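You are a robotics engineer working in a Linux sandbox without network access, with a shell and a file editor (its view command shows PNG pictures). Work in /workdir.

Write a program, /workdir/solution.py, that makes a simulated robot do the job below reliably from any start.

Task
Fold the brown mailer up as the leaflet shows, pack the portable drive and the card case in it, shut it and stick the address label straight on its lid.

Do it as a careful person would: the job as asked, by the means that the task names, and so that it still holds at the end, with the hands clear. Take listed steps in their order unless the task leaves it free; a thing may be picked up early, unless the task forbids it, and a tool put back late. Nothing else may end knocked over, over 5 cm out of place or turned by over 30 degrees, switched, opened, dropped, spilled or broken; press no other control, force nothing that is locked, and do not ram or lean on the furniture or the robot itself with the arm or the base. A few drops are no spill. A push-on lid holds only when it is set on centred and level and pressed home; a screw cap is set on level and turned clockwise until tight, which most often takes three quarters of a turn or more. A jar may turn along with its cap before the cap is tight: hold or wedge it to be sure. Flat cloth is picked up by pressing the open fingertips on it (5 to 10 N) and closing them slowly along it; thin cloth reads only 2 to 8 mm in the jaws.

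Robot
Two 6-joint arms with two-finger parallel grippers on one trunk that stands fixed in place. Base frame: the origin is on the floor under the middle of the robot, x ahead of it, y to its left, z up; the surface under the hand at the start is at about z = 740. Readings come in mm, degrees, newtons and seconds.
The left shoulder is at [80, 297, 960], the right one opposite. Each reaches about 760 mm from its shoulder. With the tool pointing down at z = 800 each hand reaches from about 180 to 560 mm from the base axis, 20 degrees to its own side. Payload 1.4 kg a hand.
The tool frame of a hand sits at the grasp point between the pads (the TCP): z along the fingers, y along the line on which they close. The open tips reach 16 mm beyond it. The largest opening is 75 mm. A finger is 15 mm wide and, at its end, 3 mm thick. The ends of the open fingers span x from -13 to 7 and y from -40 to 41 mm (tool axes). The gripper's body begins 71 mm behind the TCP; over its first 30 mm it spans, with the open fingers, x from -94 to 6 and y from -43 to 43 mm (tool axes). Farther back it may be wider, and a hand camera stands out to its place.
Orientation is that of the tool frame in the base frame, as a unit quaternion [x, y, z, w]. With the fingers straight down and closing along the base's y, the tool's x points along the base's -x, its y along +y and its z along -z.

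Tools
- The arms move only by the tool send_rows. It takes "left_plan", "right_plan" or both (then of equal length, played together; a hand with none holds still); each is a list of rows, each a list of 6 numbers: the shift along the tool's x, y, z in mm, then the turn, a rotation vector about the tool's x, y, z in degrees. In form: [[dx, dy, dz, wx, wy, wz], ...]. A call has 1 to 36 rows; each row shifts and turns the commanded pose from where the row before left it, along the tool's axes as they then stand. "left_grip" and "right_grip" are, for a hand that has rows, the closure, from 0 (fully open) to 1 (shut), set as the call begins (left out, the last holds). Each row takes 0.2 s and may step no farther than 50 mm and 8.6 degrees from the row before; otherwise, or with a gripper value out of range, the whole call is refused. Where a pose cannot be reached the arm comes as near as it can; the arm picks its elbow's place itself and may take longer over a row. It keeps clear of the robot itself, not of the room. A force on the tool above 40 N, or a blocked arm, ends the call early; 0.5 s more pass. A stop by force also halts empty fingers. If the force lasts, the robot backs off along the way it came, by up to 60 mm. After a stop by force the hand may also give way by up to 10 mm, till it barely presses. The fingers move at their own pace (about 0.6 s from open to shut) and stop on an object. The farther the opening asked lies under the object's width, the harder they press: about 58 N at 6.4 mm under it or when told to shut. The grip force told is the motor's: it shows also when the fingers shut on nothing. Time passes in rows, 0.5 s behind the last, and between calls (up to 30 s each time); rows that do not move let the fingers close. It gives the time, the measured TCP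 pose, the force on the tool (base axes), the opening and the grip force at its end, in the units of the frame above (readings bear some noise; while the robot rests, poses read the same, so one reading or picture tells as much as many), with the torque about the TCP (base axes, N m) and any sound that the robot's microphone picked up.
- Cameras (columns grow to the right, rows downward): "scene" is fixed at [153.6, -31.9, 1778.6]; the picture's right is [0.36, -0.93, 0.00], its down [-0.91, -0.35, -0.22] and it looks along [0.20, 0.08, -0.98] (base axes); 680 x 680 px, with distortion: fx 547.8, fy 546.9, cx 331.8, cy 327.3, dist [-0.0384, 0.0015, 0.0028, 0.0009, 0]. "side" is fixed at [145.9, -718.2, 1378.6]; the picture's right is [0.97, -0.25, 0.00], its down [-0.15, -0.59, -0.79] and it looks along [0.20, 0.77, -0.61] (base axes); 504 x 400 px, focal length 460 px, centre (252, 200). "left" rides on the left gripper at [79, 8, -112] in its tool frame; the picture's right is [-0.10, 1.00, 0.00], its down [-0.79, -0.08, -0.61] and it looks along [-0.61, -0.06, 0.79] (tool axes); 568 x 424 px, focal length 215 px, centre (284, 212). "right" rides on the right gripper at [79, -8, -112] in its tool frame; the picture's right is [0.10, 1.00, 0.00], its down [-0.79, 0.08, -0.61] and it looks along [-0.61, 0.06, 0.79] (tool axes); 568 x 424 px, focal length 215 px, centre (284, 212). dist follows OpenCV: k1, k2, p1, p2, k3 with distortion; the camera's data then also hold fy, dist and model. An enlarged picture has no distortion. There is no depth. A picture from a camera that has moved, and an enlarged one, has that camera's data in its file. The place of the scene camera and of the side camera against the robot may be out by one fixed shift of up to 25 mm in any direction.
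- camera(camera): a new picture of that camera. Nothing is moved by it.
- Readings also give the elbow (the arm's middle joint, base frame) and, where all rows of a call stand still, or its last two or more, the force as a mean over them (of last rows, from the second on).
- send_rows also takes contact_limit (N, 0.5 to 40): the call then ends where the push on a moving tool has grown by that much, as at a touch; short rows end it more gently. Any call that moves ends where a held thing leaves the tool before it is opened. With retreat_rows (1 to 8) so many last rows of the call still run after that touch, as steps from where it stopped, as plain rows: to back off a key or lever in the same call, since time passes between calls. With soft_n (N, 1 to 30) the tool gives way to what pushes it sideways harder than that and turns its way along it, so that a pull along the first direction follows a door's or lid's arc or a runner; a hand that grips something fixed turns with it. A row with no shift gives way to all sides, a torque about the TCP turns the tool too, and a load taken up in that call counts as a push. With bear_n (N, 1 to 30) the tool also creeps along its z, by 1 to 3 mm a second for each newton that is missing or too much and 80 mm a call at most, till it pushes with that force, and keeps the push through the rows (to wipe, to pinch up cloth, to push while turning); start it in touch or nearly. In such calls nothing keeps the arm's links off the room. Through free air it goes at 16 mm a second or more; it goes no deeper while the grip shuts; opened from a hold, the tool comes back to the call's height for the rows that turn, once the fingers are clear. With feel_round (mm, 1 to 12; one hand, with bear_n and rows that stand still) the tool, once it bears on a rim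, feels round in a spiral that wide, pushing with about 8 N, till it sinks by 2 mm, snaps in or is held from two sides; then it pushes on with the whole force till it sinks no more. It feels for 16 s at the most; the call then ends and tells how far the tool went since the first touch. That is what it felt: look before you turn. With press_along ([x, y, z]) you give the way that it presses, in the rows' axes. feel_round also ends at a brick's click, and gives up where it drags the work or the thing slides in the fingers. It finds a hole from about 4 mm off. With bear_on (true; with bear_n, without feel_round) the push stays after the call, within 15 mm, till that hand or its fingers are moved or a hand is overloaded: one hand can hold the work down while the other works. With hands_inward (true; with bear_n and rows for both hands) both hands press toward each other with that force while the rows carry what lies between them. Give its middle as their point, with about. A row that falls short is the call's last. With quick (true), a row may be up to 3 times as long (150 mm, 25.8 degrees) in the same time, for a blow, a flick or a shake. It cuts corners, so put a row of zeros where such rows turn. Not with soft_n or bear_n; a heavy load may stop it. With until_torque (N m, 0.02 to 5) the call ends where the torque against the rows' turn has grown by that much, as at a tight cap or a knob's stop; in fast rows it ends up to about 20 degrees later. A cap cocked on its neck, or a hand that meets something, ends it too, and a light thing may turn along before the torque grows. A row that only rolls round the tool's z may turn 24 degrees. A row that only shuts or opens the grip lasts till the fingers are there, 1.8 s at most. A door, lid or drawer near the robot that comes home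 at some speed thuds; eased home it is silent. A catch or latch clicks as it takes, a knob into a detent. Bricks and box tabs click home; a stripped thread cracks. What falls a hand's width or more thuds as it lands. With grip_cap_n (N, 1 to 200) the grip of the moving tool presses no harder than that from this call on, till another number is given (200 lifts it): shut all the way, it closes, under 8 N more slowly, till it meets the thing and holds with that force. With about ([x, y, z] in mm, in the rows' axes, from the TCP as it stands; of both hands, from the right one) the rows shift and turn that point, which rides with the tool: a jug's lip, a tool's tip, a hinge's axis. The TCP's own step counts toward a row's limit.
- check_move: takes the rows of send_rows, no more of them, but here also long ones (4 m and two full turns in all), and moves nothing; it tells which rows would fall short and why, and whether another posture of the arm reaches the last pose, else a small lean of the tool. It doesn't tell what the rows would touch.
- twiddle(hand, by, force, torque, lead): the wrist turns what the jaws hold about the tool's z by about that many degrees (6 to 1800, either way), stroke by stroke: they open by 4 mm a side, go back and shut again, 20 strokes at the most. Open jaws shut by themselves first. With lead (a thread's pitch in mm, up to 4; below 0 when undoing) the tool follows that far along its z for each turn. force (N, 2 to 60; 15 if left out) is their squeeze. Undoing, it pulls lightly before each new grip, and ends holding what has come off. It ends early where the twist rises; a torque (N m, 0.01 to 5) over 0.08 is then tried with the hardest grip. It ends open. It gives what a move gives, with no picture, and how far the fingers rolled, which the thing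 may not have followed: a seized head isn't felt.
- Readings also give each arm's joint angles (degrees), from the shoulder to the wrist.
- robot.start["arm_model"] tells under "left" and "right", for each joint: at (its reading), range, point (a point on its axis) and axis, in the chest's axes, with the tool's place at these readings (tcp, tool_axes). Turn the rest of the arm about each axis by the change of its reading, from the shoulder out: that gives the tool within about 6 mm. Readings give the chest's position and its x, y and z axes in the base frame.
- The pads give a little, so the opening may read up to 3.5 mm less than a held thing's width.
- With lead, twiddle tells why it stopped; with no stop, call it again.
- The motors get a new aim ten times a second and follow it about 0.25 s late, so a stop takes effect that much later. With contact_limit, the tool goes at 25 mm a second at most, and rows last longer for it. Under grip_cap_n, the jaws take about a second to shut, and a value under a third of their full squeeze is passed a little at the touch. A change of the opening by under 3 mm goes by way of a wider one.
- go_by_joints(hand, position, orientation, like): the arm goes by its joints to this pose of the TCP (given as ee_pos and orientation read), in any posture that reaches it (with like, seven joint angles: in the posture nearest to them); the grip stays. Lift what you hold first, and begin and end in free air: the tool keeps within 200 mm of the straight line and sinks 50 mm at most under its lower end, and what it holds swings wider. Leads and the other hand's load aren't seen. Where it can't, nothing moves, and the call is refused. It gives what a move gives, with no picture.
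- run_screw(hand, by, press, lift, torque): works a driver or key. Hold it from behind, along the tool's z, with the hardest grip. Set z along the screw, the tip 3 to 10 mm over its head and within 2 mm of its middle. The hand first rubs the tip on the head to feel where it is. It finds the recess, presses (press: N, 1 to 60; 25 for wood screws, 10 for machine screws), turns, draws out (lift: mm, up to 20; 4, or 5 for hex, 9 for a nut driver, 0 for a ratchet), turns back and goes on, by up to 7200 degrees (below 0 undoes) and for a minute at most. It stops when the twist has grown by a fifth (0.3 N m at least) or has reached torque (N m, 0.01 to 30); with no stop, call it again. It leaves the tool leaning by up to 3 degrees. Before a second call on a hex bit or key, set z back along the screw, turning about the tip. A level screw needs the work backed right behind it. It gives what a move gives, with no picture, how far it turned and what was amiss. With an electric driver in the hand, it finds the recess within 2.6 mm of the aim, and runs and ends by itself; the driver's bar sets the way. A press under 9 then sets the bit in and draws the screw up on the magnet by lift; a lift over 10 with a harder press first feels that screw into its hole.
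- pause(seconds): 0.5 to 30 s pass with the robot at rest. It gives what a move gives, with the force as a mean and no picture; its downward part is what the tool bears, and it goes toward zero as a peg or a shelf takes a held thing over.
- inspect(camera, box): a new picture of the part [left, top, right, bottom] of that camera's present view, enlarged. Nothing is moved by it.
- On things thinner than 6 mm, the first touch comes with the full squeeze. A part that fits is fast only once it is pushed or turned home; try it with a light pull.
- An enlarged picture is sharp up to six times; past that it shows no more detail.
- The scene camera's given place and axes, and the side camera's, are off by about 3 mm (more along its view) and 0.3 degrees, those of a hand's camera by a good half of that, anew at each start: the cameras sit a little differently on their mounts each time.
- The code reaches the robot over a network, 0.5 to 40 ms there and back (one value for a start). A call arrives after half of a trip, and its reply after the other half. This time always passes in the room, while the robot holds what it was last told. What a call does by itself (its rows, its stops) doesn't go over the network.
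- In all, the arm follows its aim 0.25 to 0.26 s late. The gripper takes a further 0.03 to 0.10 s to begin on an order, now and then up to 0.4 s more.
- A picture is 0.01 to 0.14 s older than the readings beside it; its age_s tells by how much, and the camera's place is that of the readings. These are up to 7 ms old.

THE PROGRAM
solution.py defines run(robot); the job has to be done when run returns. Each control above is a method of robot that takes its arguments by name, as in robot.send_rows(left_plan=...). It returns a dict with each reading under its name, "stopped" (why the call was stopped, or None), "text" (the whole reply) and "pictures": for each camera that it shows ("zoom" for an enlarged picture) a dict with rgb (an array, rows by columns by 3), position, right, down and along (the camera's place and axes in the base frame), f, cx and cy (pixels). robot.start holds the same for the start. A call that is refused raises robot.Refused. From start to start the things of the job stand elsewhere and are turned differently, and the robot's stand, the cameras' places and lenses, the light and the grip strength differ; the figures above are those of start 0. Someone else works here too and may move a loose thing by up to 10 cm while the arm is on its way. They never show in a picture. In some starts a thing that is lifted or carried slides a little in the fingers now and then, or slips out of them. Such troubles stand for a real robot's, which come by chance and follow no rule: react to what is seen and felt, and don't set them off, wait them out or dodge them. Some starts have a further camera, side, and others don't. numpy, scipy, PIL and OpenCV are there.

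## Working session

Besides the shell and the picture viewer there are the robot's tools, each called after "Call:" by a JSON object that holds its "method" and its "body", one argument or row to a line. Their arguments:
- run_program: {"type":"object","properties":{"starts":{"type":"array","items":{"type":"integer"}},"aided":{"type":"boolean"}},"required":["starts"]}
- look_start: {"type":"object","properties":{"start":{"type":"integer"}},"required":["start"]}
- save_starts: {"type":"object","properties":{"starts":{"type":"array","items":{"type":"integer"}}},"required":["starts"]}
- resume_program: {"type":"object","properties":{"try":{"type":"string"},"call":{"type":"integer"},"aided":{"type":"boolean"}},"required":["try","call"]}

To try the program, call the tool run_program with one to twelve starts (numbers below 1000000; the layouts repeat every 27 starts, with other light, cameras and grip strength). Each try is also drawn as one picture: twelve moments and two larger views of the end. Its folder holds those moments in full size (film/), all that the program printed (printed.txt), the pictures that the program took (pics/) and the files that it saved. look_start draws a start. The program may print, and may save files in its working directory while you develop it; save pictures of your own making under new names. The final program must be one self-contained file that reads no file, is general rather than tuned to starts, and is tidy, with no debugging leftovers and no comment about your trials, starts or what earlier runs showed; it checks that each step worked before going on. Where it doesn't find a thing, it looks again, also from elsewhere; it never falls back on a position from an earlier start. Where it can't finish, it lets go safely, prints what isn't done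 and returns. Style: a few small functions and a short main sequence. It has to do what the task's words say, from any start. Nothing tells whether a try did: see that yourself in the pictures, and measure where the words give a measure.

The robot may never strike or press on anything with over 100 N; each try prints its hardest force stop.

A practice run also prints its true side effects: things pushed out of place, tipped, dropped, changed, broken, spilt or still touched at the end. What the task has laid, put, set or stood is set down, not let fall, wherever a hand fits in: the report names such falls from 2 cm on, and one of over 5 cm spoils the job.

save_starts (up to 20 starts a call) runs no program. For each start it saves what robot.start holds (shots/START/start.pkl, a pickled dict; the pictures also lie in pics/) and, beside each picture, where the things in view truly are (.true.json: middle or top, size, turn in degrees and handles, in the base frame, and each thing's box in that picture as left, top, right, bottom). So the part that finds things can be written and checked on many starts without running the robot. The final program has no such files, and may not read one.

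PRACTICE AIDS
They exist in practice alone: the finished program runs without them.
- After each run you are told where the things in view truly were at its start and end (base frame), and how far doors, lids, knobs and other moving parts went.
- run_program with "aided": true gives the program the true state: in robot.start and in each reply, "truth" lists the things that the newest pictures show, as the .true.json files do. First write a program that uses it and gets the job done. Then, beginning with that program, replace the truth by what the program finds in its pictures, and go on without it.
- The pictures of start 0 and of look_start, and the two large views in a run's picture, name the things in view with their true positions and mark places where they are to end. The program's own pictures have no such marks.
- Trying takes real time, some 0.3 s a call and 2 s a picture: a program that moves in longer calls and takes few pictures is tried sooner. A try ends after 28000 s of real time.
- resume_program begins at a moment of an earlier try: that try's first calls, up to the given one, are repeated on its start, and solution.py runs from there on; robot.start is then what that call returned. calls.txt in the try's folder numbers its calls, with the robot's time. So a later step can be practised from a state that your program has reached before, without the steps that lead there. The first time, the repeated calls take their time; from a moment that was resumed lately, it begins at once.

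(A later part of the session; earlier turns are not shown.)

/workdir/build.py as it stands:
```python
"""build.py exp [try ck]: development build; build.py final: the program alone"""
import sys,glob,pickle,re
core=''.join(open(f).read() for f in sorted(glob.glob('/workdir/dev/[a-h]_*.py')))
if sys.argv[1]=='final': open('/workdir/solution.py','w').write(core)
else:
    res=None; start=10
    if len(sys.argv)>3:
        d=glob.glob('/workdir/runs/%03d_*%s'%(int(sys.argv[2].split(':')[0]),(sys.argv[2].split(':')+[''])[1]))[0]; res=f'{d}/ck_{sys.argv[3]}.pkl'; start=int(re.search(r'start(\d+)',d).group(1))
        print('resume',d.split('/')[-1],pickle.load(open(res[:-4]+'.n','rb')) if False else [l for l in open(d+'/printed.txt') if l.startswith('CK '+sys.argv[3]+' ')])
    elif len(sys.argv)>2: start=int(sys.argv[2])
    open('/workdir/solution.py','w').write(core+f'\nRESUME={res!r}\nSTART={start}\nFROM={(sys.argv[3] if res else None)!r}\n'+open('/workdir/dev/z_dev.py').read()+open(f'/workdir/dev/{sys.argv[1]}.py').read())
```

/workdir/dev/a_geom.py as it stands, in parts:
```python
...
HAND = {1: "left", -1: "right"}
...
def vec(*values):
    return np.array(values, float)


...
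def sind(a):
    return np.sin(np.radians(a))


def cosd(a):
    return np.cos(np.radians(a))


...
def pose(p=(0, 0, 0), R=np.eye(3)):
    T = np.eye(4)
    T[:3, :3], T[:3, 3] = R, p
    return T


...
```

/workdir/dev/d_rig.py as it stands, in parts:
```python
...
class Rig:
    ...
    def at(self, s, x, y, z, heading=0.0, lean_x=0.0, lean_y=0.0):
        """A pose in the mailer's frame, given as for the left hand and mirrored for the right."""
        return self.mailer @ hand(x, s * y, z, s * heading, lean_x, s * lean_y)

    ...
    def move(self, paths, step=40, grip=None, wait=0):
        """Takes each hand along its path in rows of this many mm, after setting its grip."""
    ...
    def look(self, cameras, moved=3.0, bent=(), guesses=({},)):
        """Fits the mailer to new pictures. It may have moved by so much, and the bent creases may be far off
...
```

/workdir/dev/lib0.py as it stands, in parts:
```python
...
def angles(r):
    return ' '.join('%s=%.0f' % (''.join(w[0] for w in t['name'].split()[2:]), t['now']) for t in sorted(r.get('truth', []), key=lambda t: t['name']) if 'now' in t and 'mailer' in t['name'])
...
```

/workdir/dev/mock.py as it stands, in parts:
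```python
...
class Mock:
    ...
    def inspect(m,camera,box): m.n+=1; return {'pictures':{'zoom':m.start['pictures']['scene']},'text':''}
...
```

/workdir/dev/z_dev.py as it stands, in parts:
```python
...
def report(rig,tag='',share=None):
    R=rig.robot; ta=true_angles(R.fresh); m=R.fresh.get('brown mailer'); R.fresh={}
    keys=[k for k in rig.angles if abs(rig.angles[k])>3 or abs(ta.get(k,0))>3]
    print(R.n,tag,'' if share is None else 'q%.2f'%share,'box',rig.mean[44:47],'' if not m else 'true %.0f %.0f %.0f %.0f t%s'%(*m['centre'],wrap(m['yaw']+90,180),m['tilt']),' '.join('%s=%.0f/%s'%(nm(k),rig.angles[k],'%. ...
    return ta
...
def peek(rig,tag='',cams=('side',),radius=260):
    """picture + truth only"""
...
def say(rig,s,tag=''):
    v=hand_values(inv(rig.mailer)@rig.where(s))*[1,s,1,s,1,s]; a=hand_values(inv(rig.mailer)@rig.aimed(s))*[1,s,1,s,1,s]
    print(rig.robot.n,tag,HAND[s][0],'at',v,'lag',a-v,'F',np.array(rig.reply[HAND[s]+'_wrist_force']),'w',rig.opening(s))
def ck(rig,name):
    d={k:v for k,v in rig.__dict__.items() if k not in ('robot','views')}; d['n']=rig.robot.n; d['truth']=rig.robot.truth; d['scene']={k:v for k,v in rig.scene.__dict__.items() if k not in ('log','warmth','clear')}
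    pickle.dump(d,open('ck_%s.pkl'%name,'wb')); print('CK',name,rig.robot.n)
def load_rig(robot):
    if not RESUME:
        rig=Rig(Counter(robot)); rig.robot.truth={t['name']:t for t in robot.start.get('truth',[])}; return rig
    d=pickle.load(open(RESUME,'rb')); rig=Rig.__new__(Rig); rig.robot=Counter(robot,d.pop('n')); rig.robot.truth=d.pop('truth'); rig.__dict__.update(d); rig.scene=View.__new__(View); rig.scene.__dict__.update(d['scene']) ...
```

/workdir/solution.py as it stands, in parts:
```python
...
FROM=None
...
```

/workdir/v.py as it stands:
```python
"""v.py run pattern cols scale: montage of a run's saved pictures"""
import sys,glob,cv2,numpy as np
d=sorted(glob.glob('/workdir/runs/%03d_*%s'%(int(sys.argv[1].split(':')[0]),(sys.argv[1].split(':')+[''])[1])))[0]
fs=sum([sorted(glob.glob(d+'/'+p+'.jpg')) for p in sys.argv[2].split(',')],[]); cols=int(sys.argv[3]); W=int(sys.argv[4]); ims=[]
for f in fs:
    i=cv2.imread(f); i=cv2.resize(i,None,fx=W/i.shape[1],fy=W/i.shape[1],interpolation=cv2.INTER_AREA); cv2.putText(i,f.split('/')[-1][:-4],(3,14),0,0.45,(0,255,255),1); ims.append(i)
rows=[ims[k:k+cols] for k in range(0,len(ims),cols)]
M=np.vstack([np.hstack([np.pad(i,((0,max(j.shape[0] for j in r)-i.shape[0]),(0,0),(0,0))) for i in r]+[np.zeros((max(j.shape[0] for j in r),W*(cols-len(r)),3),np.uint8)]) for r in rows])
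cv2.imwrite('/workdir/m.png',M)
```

Call:
{"method": "run_program", "body": {
  "starts": [10],
  "aided": true
}}

```text
start 10: the program ran to its end; ended at 50 s after 36 calls; force stops 0; side effects: rp box is still touched; picture: runs/018_start10/film.png
truly, at the start (base frame, mm): brown mailer middle [397.0, -44.0, 741.0], turned -90.0 degrees; portable drive middle [362.0, 283.0, 749.0], turned -15.0 degrees; brown mailer inside top [401.0, -44.0, 743.0], turned -90.0 degrees; card case middle [584.0, 210.0, 748.0], turned 147.0 degrees; address label middle [527.0, -394.0, 815.0], turned -88.0 degrees; brown mailer right front ear middle [304.0, -166.0, 741.0], turned to -0.0 degrees (shut 90.0, open 0.0); brown mailer front wall middle [304.0, -44.0, 741.0], turned to 0.0 degrees (shut 90.0, open 0.0); brown mailer right outer wall middle [396.0, -174.0, 741.0], turned to 0.0 degrees (shut 90.0, open 0.0); brown mailer right wall top middle [396.0, -209.0, 741.0], turned to 0.0 degrees (shut 90.0, open 0.0); brown mailer right inner wall middle [395.0, -243.0, 741.0], turned to 0.0 degrees (shut 90.0, open 0.0); brown mailer right back ear middle [488.0, -167.0, 741.0], turned to 0.0 degrees (shut 90.0, open 0.0); brown mailer back wall middle [490.0, -45.0, 741.0], turned to -0.0 degrees (shut 90.0, open 0.0); brown mailer left front ear middle [306.0, 79.0, 741.0], turned to -0.0 degrees (shut 90.0, open 0.0); brown mailer left outer wall middle [397.0, 86.0, 741.0], turned to 0.0 degrees (shut 90.0, open 0.0); brown mailer left wall top middle [397.0, 121.0, 741.0], turned to 0.0 degrees (shut 90.0, open 0.0); brown mailer right lid wing middle [581.0, -156.0, 741.0], turned to 0.0 degrees (shut 90.0, open 0.0)
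truly, at the end (base frame, mm): brown mailer middle [399.0, -45.0, 741.0], turned -91.0 degrees; portable drive middle [362.0, 283.0, 749.0], turned -15.0 degrees; brown mailer inside top [403.0, -45.0, 743.0], turned -91.0 degrees; card case middle [584.0, 210.0, 748.0], turned 147.0 degrees; address label middle [527.0, -394.0, 815.0], turned -88.0 degrees; brown mailer front wall middle [306.0, -42.0, 742.0], turned to 0.1 degrees (shut 90.0, open 0.0); brown mailer right front ear middle [304.0, -164.0, 742.0], turned to 0.0 degrees (shut 90.0, open 0.0); brown mailer right outer wall middle [395.0, -174.0, 742.0], turned to 0.1 degrees (shut 90.0, open 0.0); brown mailer right wall top middle [394.0, -209.0, 742.0], turned to -0.0 degrees (shut 90.0, open 0.0); brown mailer back wall middle [492.0, -47.0, 742.0], turned to -0.0 degrees (shut 90.0, open 0.0); brown mailer left back ear middle [493.0, 75.0, 742.0], turned to 0.0 degrees (shut 90.0, open 0.0); brown mailer right back ear middle [487.0, -169.0, 742.0], turned to 0.0 degrees (shut 90.0, open 0.0); brown mailer left front ear middle [310.0, 80.0, 742.0], turned to 0.0 degrees (shut 90.0, open 0.0); brown mailer right inner wall middle [393.0, -244.0, 742.0], turned to -0.0 degrees (shut 90.0, open 0.0); brown mailer left inner wall middle [404.0, 155.0, 742.0], turned to -0.0 degrees (shut 90.0, open 0.0); brown mailer left outer wall middle [402.0, 85.0, 742.0], turned to 0.0 degrees (shut 90.0, open 0.0)
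truly, parts that move: brown mailer right front ear turns from 90 (shut) to 0 (open) degrees: -0 at the start, -0 to -0 on the way, 0 at the end; brown mailer front wall turns from 90 (shut) to 0 (open) degrees: 0 at the start, 0 to 0.1 on the way, 0.1 at the end; brown mailer right outer wall turns from 90 (shut) to 0 (open) degrees: 0 at the start, 0 to 0.1 on the way, 0.1 at the end; brown mailer right wall top turns from 90 (shut) to 0 (open) degrees: 0 at the start, 0 to 0 on the way, -0 at the end; brown mailer right inner wall turns from 90 (shut) to 0 (open) degrees: 0 at the start, 0 to 0 on the way, -0 at the end; brown mailer right back ear turns from 90 (shut) to 0 (open) degrees: 0 at the start, 0 to 0 on the way, 0 at the end; brown mailer back wall turns from 90 (shut) to 0 (open) degrees: -0 at the start, -0 to -0 on the way, -0 at the end; brown mailer left front ear turns from 90 (shut) to 0 (open) degrees: -0 at the start, -0 to -0 on the way, 0 at the end
2 look['scene'] q0.97 box [395.5 -48.2  -0.2] true 397 -44 741 0 t0 
4 look[1] q0.98 box [392.6 -44.8  -0.3] true 397 -44 741 0 t0 
6 look[1] q0.97 box [392.8 -43.3  -0.3] true 397 -44 741 0 t0 
8 look[1] q0.98 box [392.5 -43.5  -0.3] true 397 -44 741 0 t0 
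10 look[1] q0.99 box [392.6 -43.5  -0.3] true 397 -44 741 0 t0 
13 look[-1] q0.94 box [395.1 -43.9  -0.3] true 397 -44 741 0 t0 
15 look[-1] q0.98 box [395.1 -43.8  -0.3] true 397 -44 741 0 t0 
17 look[-1] q0.98 box [395.6 -43.3  -0.3] true 397 -44 741 0 t0 
19 look[-1] q0.99 box [395.9 -43.7  -0.3] true 397 -44 741 0 t0 
[ 0.5  0.4  0.3  1.8 -1.  -1.7  0.1  0.   0.2  0.2 -0.   5.5 -1.2  0.6  0.1 -0.2  0.4  1.6 -0.6]
[ 0.6  0.1  0.3 -1.9  0.9  0.1  0.  -0.   0.3  0.1 -0.  -5.9  0.4 -0.2 -0.  -0.2  1.1 -0.   0. ]
[  9.3   6.3 -16.9   0.1  -0.1  -0. ]
CK cal 20
22 hold r at [-47.2  30.5  -1.  -59.9  -9.2  24.9] lag [ 2.3 -0.5 -6.3 -0.2 -0.8  0. ] F [-4.5 -7.3 31.5] w 0.0
24 land l at [188.3 114.    7.   -0.  -29.9  10.2] lag [ 0.3 -0.9 -1.3  0.  -0.1 -0.2] F [-2.6  1.3  0.9] w 74.5
25 push l at [190.9  99.2   5.6  -0.1 -30.5   6.4] lag [ -2.2 -16.2   1.1   0.2   0.6   3.6] F [-0.3  6.   0.2] w 74.8
26 push  box [395.9 -43.7  -0.3] true 398 -44 741 -1 t0 
27 20 l at [181.3  80.3  49.1  -0.1 -30.2   9.5] lag [-0.9 -2.2  1.4  0.1  0.3  0.5] F [ 4.1 -3.  -1.3] w 74.5
28 20  box [395.9 -43.7  -0.3] true 398 -45 741 -1 t0 
CK 20 28
29  l at [162.5  80.5  84.7  -0.3 -29.8  19.7] lag [ 0.9 -0.9  1.5  0.3 -0.1  0.3] F [ 2.1 -1.3 -0.4] w 74.5
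30 35  box [395.9 -43.7  -0.3] true 399 -45 741 -1 t0 
31  l at [141.9  79.4 110.   -0.3 -30.   20.1] lag [-1.1  0.2  0.9  0.3  0.1 -0. ] F [ 2.9 -0.5  0.5] w 74.5
32 50  box [395.9 -43.7  -0.3] true 399 -45 741 -1 t0 
33  l at [112.8  79.9 127.9  -0.2 -29.8  19.9] lag [-0.2 -0.3  0.9  0.2 -0.1  0.2] F [ 1.8 -0.4 -0.5] w 74.5
34 65  box [395.9 -43.7  -0.3] true 399 -45 741 -1 t0 
36 free  box [395.9 -43.7  -0.3] true 399 -45 741 -1 t0 
CK free 36
```

```bash
cd /workdir && python3 v.py 18 'o002*,o00[46]*,o01[37]*,r02[68]*,r030*' 4 480
```

```text
(no output)
```

View /workdir/m.png

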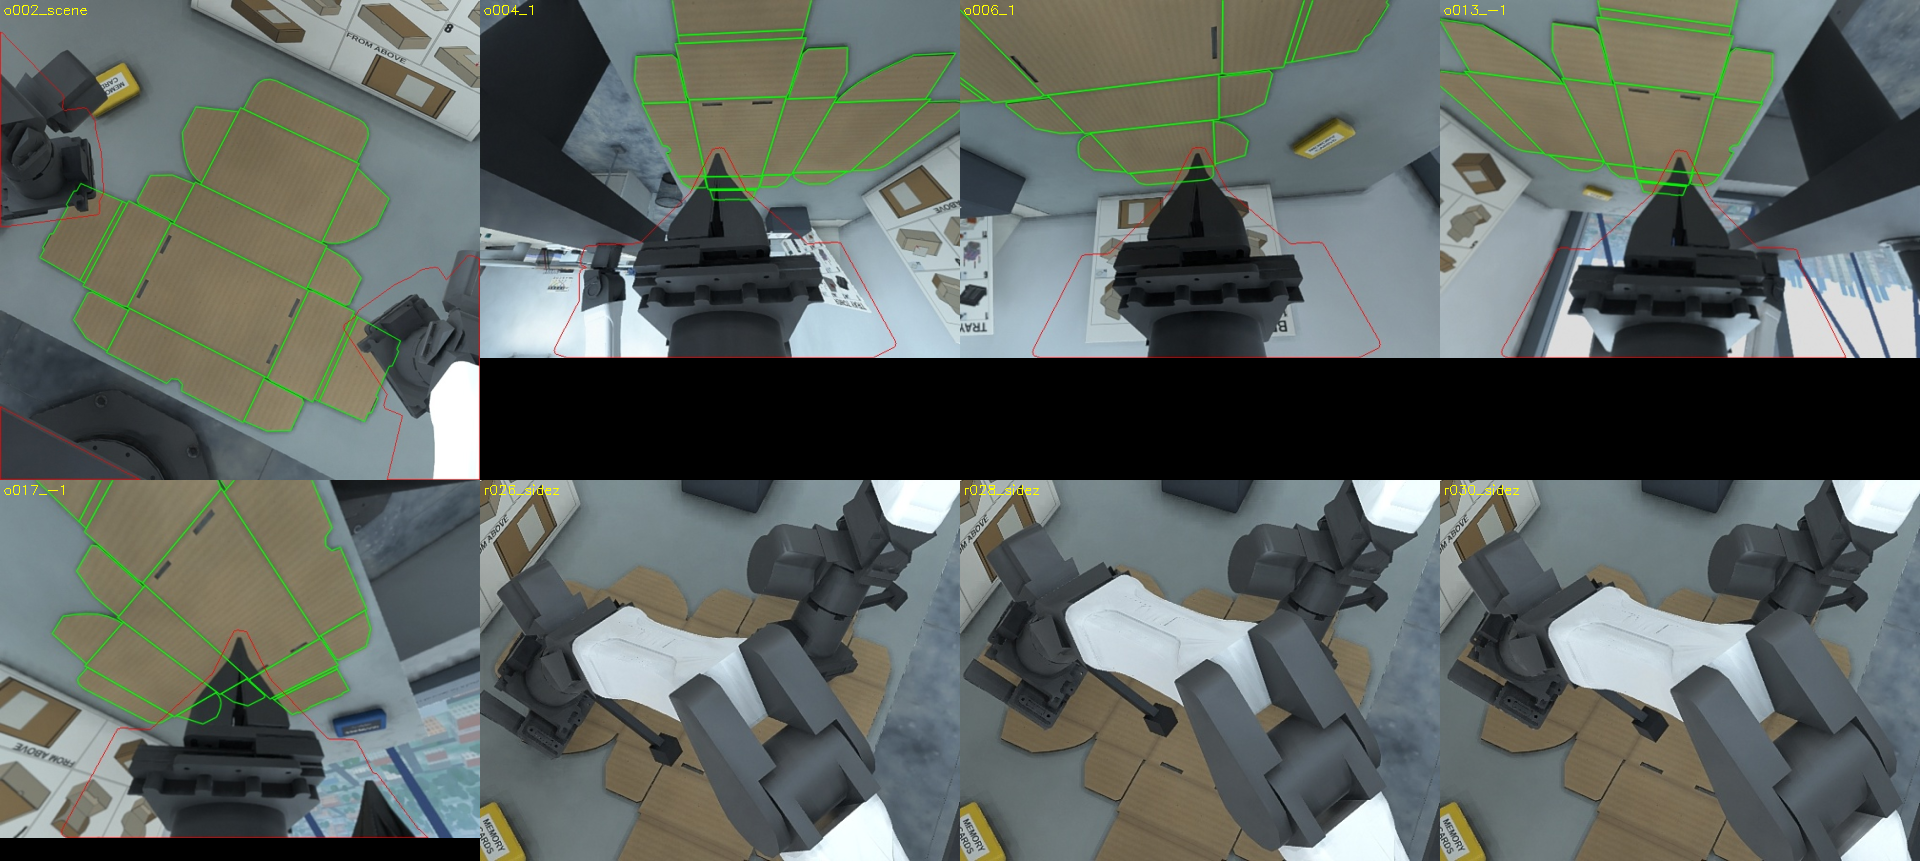

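```bash
cd /workdir && cat >> dev/z_dev.py <<'EOF'
READY=(-20,230,130,-60,0,10)
def go(rig,s,*vals,**kw): rig.move({s:[rig.at(s,*v) for v in vals]},**kw)
def setup(rig):
    m=rig.robot.truth['brown mailer']; rig.mean[44:47]=m['centre'][0]+3,m['centre'][1]-3,m['yaw']+91
    rig.cov[44:47,44:47]=np.diag([8,8,2.])**2
    rig.move({s:[rig.at(s,*READY)] for s in HAND},grip=1)
    rig.look(['scene'])
    for s in HAND:
        for v in ((-20,120,120,-90,0,25),(70,70,100,0,-25,0),(-10,10,90,-45,0,0),(30,60,90,50,0,10)):
            go(rig,s,v); rig.look([s],moved=0)
        go(rig,s,READY)
    print(rig.mean[:19],rig.mean[19:38],rig.mean[38:44],sep='\n')
def closeup(rig,s,tag,box):
    R=rig.robot; im=R.inspect(camera=HAND[s],box=box)['pictures']['zoom']['rgb'][...,::-1].astype(np.float32)
    cv2.imwrite('r%03d_%s.jpg'%(R.n,tag),np.clip(im*110/im.mean(),0,255).astype(np.uint8)); rig.angles.update(report(rig,tag))
EOF
cat > dev/x1.py <<'EOF'
def run(robot):
    rig=load_rig(robot)
    if not FROM: setup(rig); ck(rig,'cal')
    go(rig,-1,(-45,30,40,-60,-10,25),(-45,30,10,-60,-10,25)); go(rig,-1,(-45,30,-2,-60,-10,25),step=8); say(rig,-1,'hold')
    def P(u,v,h,a=0,lx=-25,ly=12): return rig.at(1,u,v,h,a,lx,ly)@pose((0,-37.5,0))
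    bx=[178,140,278,215]
    rig.move({1:[P(195,148,80),P(195,148,12)]},grip=0); rig.move({1:[P(195,148,-3)]},step=6); say(rig,1,'land'); closeup(rig,1,'land',bx)
    rig.move({1:[P(195,113,-3)]},step=8); say(rig,1,'push'); closeup(rig,1,'push',bx)
    for h in (-1,1,3,5,8):
        rig.move({1:[P(195,113,h)]},step=8); say(rig,1,h); closeup(rig,1,'h%d'%h,bx)
    def arc(th,r,v,**k): return P(61.5+r*cosd(th),v,1+r*sind(th),**k)
    rig.move({1:[arc(10,133,113),arc(20,133,113)]},step=14); say(rig,1,'20'); peek(rig,'20',['sidez',1]); ck(rig,'20')
EOF
python3 build.py x1 18 cal && python3 dev/mock.py | tail -3
```

```text
resume 018_start10 ['CK cal 20\n']
37 h8  box [395.9 -43.7  -0.3]  
CK 20 38
mock ok: 13 s, 18 calls
```

Call:
{"method": "resume_program", "body": {
  "try": "018_start10",
  "call": 20,
  "aided": true
}}

```text
start 10: the program ran to its end; ended at 48 s after 20 calls; force stops 0; side effects: rp box is still touched; picture: runs/019_start10/film.png
truly, at the start (base frame, mm): brown mailer middle [397.0, -44.0, 741.0], turned -90.0 degrees; portable drive middle [362.0, 283.0, 749.0], turned -15.0 degrees; brown mailer inside top [401.0, -44.0, 743.0], turned -90.0 degrees; card case middle [584.0, 210.0, 748.0], turned 147.0 degrees; address label middle [527.0, -394.0, 815.0], turned -88.0 degrees; brown mailer right front ear middle [304.0, -166.0, 741.0], turned to -0.0 degrees (shut 90.0, open 0.0); brown mailer front wall middle [304.0, -44.0, 741.0], turned to 0.0 degrees (shut 90.0, open 0.0); brown mailer right outer wall middle [396.0, -174.0, 741.0], turned to 0.0 degrees (shut 90.0, open 0.0); brown mailer right wall top middle [396.0, -209.0, 741.0], turned to 0.0 degrees (shut 90.0, open 0.0); brown mailer right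 inner wall middle [395.0, -243.0, 741.0], turned to 0.0 degrees (shut 90.0, open 0.0); brown mailer right back ear middle [488.0, -167.0, 741.0], turned to 0.0 degrees (shut 90.0, open 0.0); brown mailer back wall middle [490.0, -45.0, 741.0], turned to -0.0 degrees (shut 90.0, open 0.0); brown mailer left front ear middle [306.0, 79.0, 741.0], turned to -0.0 degrees (shut 90.0, open 0.0); brown mailer left outer wall middle [397.0, 86.0, 741.0], turned to 0.0 degrees (shut 90.0, open 0.0); brown mailer left wall top middle [397.0, 121.0, 741.0], turned to 0.0 degrees (shut 90.0, open 0.0); brown mailer right lid wing middle [581.0, -156.0, 741.0], turned to 0.0 degrees (shut 90.0, open 0.0)
truly, at the end (base frame, mm): brown mailer middle [401.0, -46.0, 741.0], turned -93.0 degrees; portable drive middle [362.0, 283.0, 749.0], turned -15.0 degrees; brown mailer inside top [405.0, -47.0, 743.0], turned -93.0 degrees; card case middle [584.0, 210.0, 748.0], turned 147.0 degrees; address label middle [527.0, -394.0, 815.0], turned -88.0 degrees; brown mailer front wall middle [308.0, -41.0, 742.0], turned to 0.0 degrees (shut 90.0, open 0.0); brown mailer left lid wing middle [592.0, 53.0, 742.0], turned to 0.4 degrees (shut 90.0, open 0.0); brown mailer right front ear middle [302.0, -163.0, 742.0], turned to 0.0 degrees (shut 90.0, open 0.0); brown mailer right outer wall middle [393.0, -176.0, 741.0], turned to 0.0 degrees (shut 90.0, open 0.0); brown mailer left back ear middle [499.0, 71.0, 742.0], turned to 0.0 degrees (shut 90.0, open 0.0); brown mailer lid middle [585.0, -57.0, 742.0], turned to -0.0 degrees (shut 90.0, open 0.0); brown mailer right wall top middle [391.0, -211.0, 742.0], turned to -0.0 degrees (shut 90.0, open 0.0); brown mailer back wall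 middle [494.0, -52.0, 742.0], turned to -0.0 degrees (shut 90.0, open 0.0); brown mailer tuck flap middle [673.0, -62.0, 742.0], turned to 0.0 degrees (shut 90.0, open 0.0); brown mailer right back ear middle [485.0, -174.0, 742.0], turned to 0.0 degrees (shut 90.0, open 0.0); brown mailer left front ear middle [316.0, 81.0, 742.0], turned to 0.0 degrees (shut 90.0, open 0.0)
truly, parts that move: brown mailer right front ear turns from 90 (shut) to 0 (open) degrees: -0 at the start, -0 to -0 on the way, 0 at the end; brown mailer front wall turns from 90 (shut) to 0 (open) degrees: 0 at the start, 0 to 0 on the way, 0 at the end; brown mailer right outer wall turns from 90 (shut) to 0 (open) degrees: 0 at the start, 0 to 0 on the way, 0 at the end; brown mailer right wall top turns from 90 (shut) to 0 (open) degrees: 0 at the start, 0 to 0 on the way, -0 at the end; brown mailer right inner wall turns from 90 (shut) to 0 (open) degrees: 0 at the start, 0 to 0 on the way, -0 at the end; brown mailer right back ear turns from 90 (shut) to 0 (open) degrees: 0 at the start, 0 to 0 on the way, 0 at the end; brown mailer back wall turns from 90 (shut) to 0 (open) degrees: -0 at the start, -0 to 0.2 on the way, -0 at the end; brown mailer left front ear turns from 90 (shut) to 0 (open) degrees: -0 at the start, -0 to -0 on the way, 0 at the end
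22 hold r at [-45.8  30.2   1.5 -59.9  -9.6  25.2] lag [ 0.9 -0.1 -3.8 -0.1 -0.4 -0.2] F [-4.8 -5.4 21.2] w 0.0
24 land l at [193.3 112.    6.9  -0.3 -25.   11.9] lag [ 0.3 -0.7 -2.9  0.3  0.   0.2] F [-2.9  1.6  3. ] w 74.7
25 land  box [395.9 -43.7  -0.3] true 397 -44 741 0 t0 
26 push l at [194.6  99.    3.6  -0.4 -25.4   7. ] lag [ -1.  -22.7   0.5   0.4   0.4   5. ] F [-1.3  6.7  4.3] w 75.3
27 push  box [395.9 -43.7  -0.3] true 397 -44 741 -1 t0 
28 -1 l at [198.3  94.6   6.   -0.5 -26.2   8. ] lag [ -4.7 -18.3   0.    0.5   1.3   4. ] F [-0.2  3.   0.4] w 75.2
29 h-1  box [395.9 -43.7  -0.3] true 399 -45 741 -2 t0 
30 1 l at [200.2  92.5   8.1  -0.5 -26.5   8.5] lag [ -6.6 -16.2  -0.    0.5   1.6   3.6] F [3.5 2.7 0.6] w 75.2
31 h1  box [395.9 -43.7  -0.3] true 400 -46 741 -3 t0 
32 3 l at [200.8  91.4   8.6  -0.5 -26.4   8.6] lag [ -7.2 -15.1   1.4   0.5   1.5   3.5] F [-2.7  4.9  0.2] w 75.2
33 h3  box [395.9 -43.7  -0.3] true 400 -46 741 -3 t0 
34 5 l at [200.9  91.   10.1  -0.5 -26.5   8.6] lag [ -7.3 -14.7   1.9   0.5   1.6   3.5] F [ 3.4  1.8 -0.7] w 75.2
35 h5  box [395.9 -43.7  -0.3] true 400 -46 741 -3 t0 
36 8 l at [194.   81.7  11.5  -0.6 -25.   10.8] lag [-0.4 -5.4  3.6  0.6  0.1  1.3] F [-0.7  0.  -1. ] w 74.4
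37 h8  box [395.9 -43.7  -0.3] true 401 -46 741 -3 t0 
38 20 l at [186.6  77.5  52.4  -0.2 -25.1  11.9] lag [-1.5 -1.2  1.1  0.2  0.1  0.1] F [ 1.3 -0.1 -0.4] w 74.4
40 20  box [395.9 -43.7  -0.3] true 401 -46 741 -3 t0 
CK 20 40
```

```bash
cd /workdir && python3 v.py 19 'r*' 4 480
```

```text
(no output)
```

View /workdir/m.png

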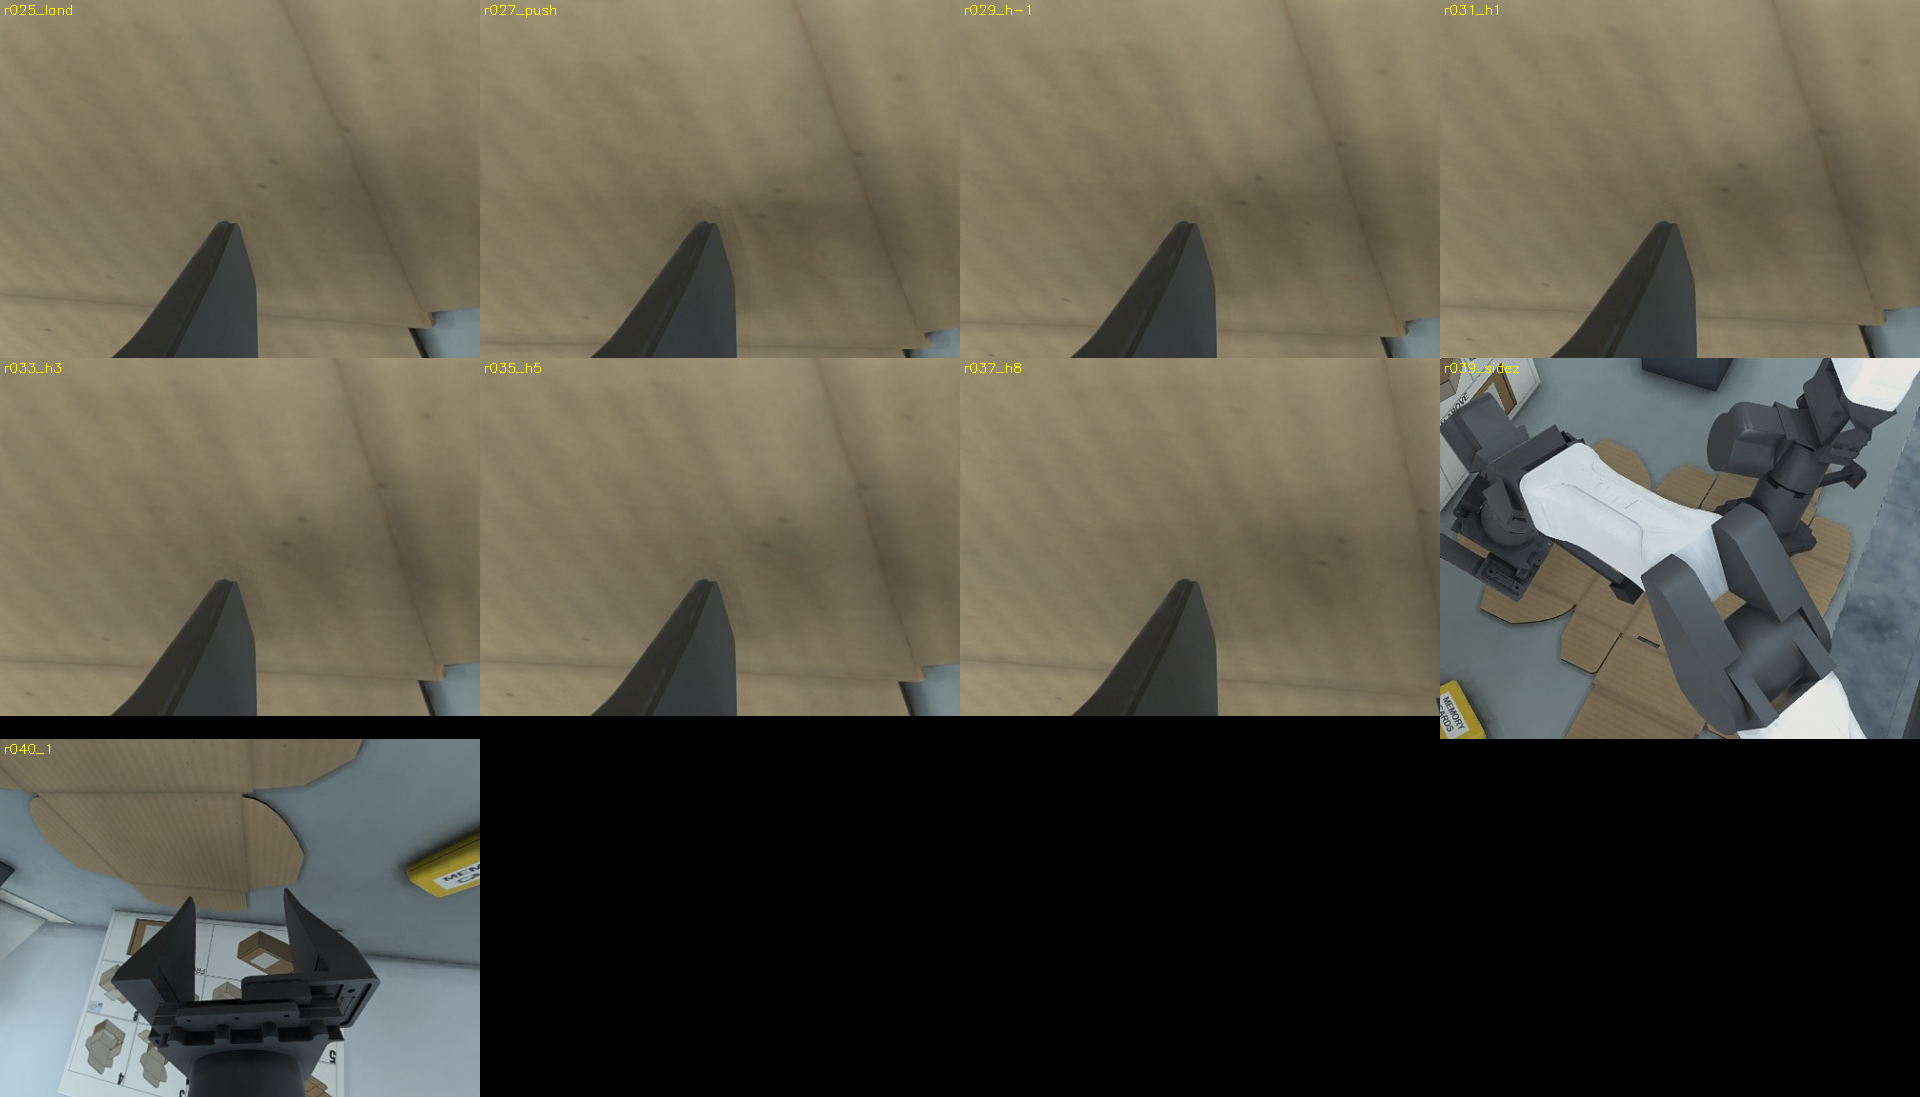

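```bash
cd /workdir && cat > dev/x1.py <<'EOF'
def hold(rig,s,u,v,a=-60,lx=-10,ly=25):
    go(rig,s,(u,v,50,a,lx,ly),(u,v,10,a,lx,ly),grip=1); go(rig,s,(u,v,-2,a,lx,ly),step=8)
def scoop(rig,s,edge,inward,L,a,lean,finger,lift=40,push=24,deep=-3,tag=''):
    edge=vec(*edge,0); inward=vec(*inward,0)
    def P(d,h): return rig.at(s,*(edge+d*inward+h*Z),a,*lean)@pose((0,-37.5*finger*s,0))
    rig.move({s:[P(-9,90),P(-9,12)]},grip=0); rig.move({s:[P(-9,deep)]},step=6); say(rig,s,'land')
    rig.move({s:[P(push,deep+1)]},step=8); say(rig,s,'push')
    al=np.degrees(np.arcsin(min(lift/L,0.8)))
    rig.move({s:[P(push+L*(1-cosd(al)),lift)]},step=49); say(rig,s,'lift'); peek(rig,tag,[s])
    rig.move({s:[P(-20,lift),P(-20,110)]}); peek(rig,tag+' free',['scene'])
def run(robot):
    rig=load_rig(robot)
    if not FROM: setup(rig); ck(rig,'cal')
    hold(rig,-1,0,20)
    scoop(rig,1,(0,228.3),(0,-1),130,0,(0,12),1,lift=46,tag='left')
    go(rig,-1,(0,20,50,-60,-10,25)); hold(rig,-1,50,20)
    scoop(rig,1,(195,141),(0,-1),90,0,(-25,12),1,lift=44,tag='wing')
    go(rig,1,READY); go(rig,-1,(50,20,50,-60,-10,25)); hold(rig,-1,-10,60,-90,0,30)
    scoop(rig,1,(-123.7,50),(1,0),62,-90,(-12,15),-1,lift=36,tag='front')
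    go(rig,1,READY); go(rig,-1,(-10,60,60,-90,0,30),READY); hold(rig,1,0,20)
    scoop(rig,-1,(0,228.3),(0,-1),130,0,(0,12),1,lift=46,tag='right')
EOF
python3 build.py x1 18 cal && python3 dev/mock.py | grep -v box
```

```text
resume 018_start10 ['CK cal 20\n']
  NEAR scoop 599 {'hands': 3}
  NEAR scoop 601 {'hands': 13}
mock ok: 48 s, 33 calls
```

Call:
{"method": "resume_program", "body": {
  "try": "018_start10",
  "call": 20,
  "aided": true
}}

```text
start 10: the program ran to its end; ended at 83 s after 41 calls; force stops 0; side effects: rp box is still touched; picture: runs/020_start10/film.png
truly, at the start (base frame, mm): brown mailer middle [397.0, -44.0, 741.0], turned -90.0 degrees; portable drive middle [362.0, 283.0, 749.0], turned -15.0 degrees; brown mailer inside top [401.0, -44.0, 743.0], turned -90.0 degrees; card case middle [584.0, 210.0, 748.0], turned 147.0 degrees; address label middle [527.0, -394.0, 815.0], turned -88.0 degrees; brown mailer right front ear middle [304.0, -166.0, 741.0], turned to -0.0 degrees (shut 90.0, open 0.0); brown mailer front wall middle [304.0, -44.0, 741.0], turned to 0.0 degrees (shut 90.0, open 0.0); brown mailer right outer wall middle [396.0, -174.0, 741.0], turned to 0.0 degrees (shut 90.0, open 0.0); brown mailer right wall top middle [396.0, -209.0, 741.0], turned to 0.0 degrees (shut 90.0, open 0.0); brown mailer right inner wall middle [395.0, -243.0, 741.0], turned to 0.0 degrees (shut 90.0, open 0.0); brown mailer right back ear middle [488.0, -167.0, 741.0], turned to 0.0 degrees (shut 90.0, open 0.0); brown mailer back wall middle [490.0, -45.0, 741.0], turned to -0.0 degrees (shut 90.0, open 0.0); brown mailer left front ear middle [306.0, 79.0, 741.0], turned to -0.0 degrees (shut 90.0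, open 0.0); brown mailer left outer wall middle [397.0, 86.0, 741.0], turned to 0.0 degrees (shut 90.0, open 0.0); brown mailer left wall top middle [397.0, 121.0, 741.0], turned to 0.0 degrees (shut 90.0, open 0.0); brown mailer right lid wing middle [581.0, -156.0, 741.0], turned to 0.0 degrees (shut 90.0, open 0.0)
truly, at the end (base frame, mm): brown mailer middle [401.0, -43.0, 741.0], turned -93.0 degrees; portable drive middle [362.0, 283.0, 749.0], turned -15.0 degrees; brown mailer inside top [405.0, -44.0, 743.0], turned -93.0 degrees; card case middle [584.0, 210.0, 748.0], turned 147.0 degrees; address label middle [527.0, -394.0, 815.0], turned -88.0 degrees; brown mailer front wall middle [309.0, -38.0, 742.0], turned to 0.5 degrees (shut 90.0, open 0.0); brown mailer back wall middle [494.0, -49.0, 742.0], turned to 0.0 degrees (shut 90.0, open 0.0); brown mailer left outer wall middle [409.0, 86.0, 742.0], turned to 0.5 degrees (shut 90.0, open 0.0); brown mailer left front ear middle [317.0, 84.0, 742.0], turned to 0.0 degrees (shut 90.0, open 0.0); brown mailer right inner wall middle [389.0, -242.0, 742.0], turned to -0.8 degrees (shut 90.0, open 0.0); brown mailer left back ear middle [500.0, 73.0, 742.0], turned to 0.0 degrees (shut 90.0, open 0.0); brown mailer left wall top middle [411.0, 121.0, 742.0], turned to -0.4 degrees (shut 90.0, open 0.0); brown mailer right wall top middle [391.0, -208.0, 742.0], turned to -0.8 degrees (shut 90.0, open 0.0); brown mailer right outer wall middle [393.0, -173.0, 742.0], turned to 0.8 degrees (shut 90.0, open 0.0); brown mailer right front ear middle [302.0, -160.0, 742.0], turned to 0.0 degrees (shut 90.0, open 0.0); brown mailer left inner wall middle [413.0, 155.0, 742.0], turned to -0.5 degrees (shut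 90.0, open 0.0)
truly, parts that move: brown mailer right front ear turns from 90 (shut) to 0 (open) degrees: -0 at the start, -0 to -0 on the way, 0 at the end; brown mailer front wall turns from 90 (shut) to 0 (open) degrees: 0 at the start, 0 to 0.5 on the way, 0.5 at the end; brown mailer right outer wall turns from 90 (shut) to 0 (open) degrees: 0 at the start, 0 to 9.7 on the way, 0.8 at the end; brown mailer right wall top turns from 90 (shut) to 0 (open) degrees: 0 at the start, -0.8 to 12.3 on the way, -0.8 at the end; brown mailer right inner wall turns from 90 (shut) to 0 (open) degrees: 0 at the start, -0.8 to 11.6 on the way, -0.8 at the end; brown mailer right back ear turns from 90 (shut) to 0 (open) degrees: 0 at the start, 0 to 0 on the way, 0 at the end; brown mailer back wall turns from 90 (shut) to 0 (open) degrees: -0 at the start, -0 to -0 on the way, 0 at the end; brown mailer left front ear turns from 90 (shut) to 0 (open) degrees: -0 at the start, -0 to -0 on the way, 0 at the end
24 land l at [ -0.  201.3   5.4  -0.1  -0.1  11.8] lag [ 0.  -0.6 -1.   0.2  0.1  0.3] F [-1.3  0.9  2.2] w 74.7
25 push l at [ -1.2 189.5   2.7  -1.1  -0.    6.8] lag [  1.3 -21.8   2.7   1.1   0.1   5.2] F [-0.6  7.9  0.8] w 75.0
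26 lift l at [ -1.4 169.7  51.3  -1.    0.2   9.8] lag [  1.4 -10.4   2.1   1.   -0.2   2.2] F [ 2.1 -0.4 -0.6] w 74.7
27 left  box [395.9 -43.7  -0.3] true 397 -44 741 0 t0 
29 left free  box [395.9 -43.7  -0.3] true 397 -44 741 0 t0 
34 land l at [193.8 114.8   6.9  -0.1 -24.8  12.2] lag [-0.2 -1.5 -2.9  0.2 -0.1 -0.2] F [-3.5  0.9  5.6] w 74.7
35 push l at [194.2 101.7   3.8  -0.2 -24.9   7.4] lag [ -0.6 -21.4   1.3   0.2  -0.    4.6] F [-3.3  6.2  4.7] w 75.0
36 lift l at [194.2  73.1  47.6  -0.2 -25.3  11. ] lag [-0.7 -4.3  3.5  0.2  0.4  1. ] F [-1.8  1.9 -0.3] w 74.8
37 wing  box [395.9 -43.7  -0.3] true 399 -44 741 -3 t0 
39 wing free  box [395.9 -43.7  -0.3] true 399 -44 741 -3 t0 
45 land l at [-97.   50.9   9.  -89.8 -12.1  14.8] lag [ 1.4  0.1 -4.9 -0.2  0.2  0.2] F [-2.4  2.2 17.1] w 74.7
46 push l at [-92.3  53.2   3.5 -88.4  -4.8  15.4] lag [29.6 -2.2  1.6 -1.6 -7.1 -0.4] F [-9.  -0.1 12.6] w 75.0
47 lift l at [-54.8  52.2  41.2 -89.8 -11.   15. ] lag [ 3.7 -1.1  1.9 -0.2 -0.9 -0. ] F [ 0.7  0.  -0.5] w 74.7
48 front  box [395.9 -43.7  -0.3] true 401 -43 741 -3 t0 
50 front free  box [395.9 -43.7  -0.3] true 401 -43 741 -3 t0 
56 land r at [  0.  201.5   6.2  -0.   -0.1  12. ] lag [-0.1 -0.9 -1.6  0.   0.1 -0. ] F [0.3 0.8 0.2] w 74.8
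57 push r at [ -1.2 186.9   2.7  -1.    0.    7.4] lag [  1.1 -19.2   2.8   1.   -0.    4.6] F [ 0.  -7.   0.8] w 74.8
58 lift r at [ -0.2 176.3  49.7  -0.8  -0.4   7.6] lag [  0.1 -17.    3.9   0.7   0.4   4.4] F [ 1.  -3.8 -1.2] w 74.8
59 right  box [395.9 -43.7  -0.3] true 401 -43 741 -3 t0 oR=0/10 tR=-0/12 iR=-0/12
61 right free  box [395.9 -43.7  -0.3] true 401 -43 741 -3 t0 oR=10/1 tR=12/-1 iR=12/-1
```

```bash
cd /workdir && python3 v.py 20 'r*' 4 480
```

```text
(no output)
```

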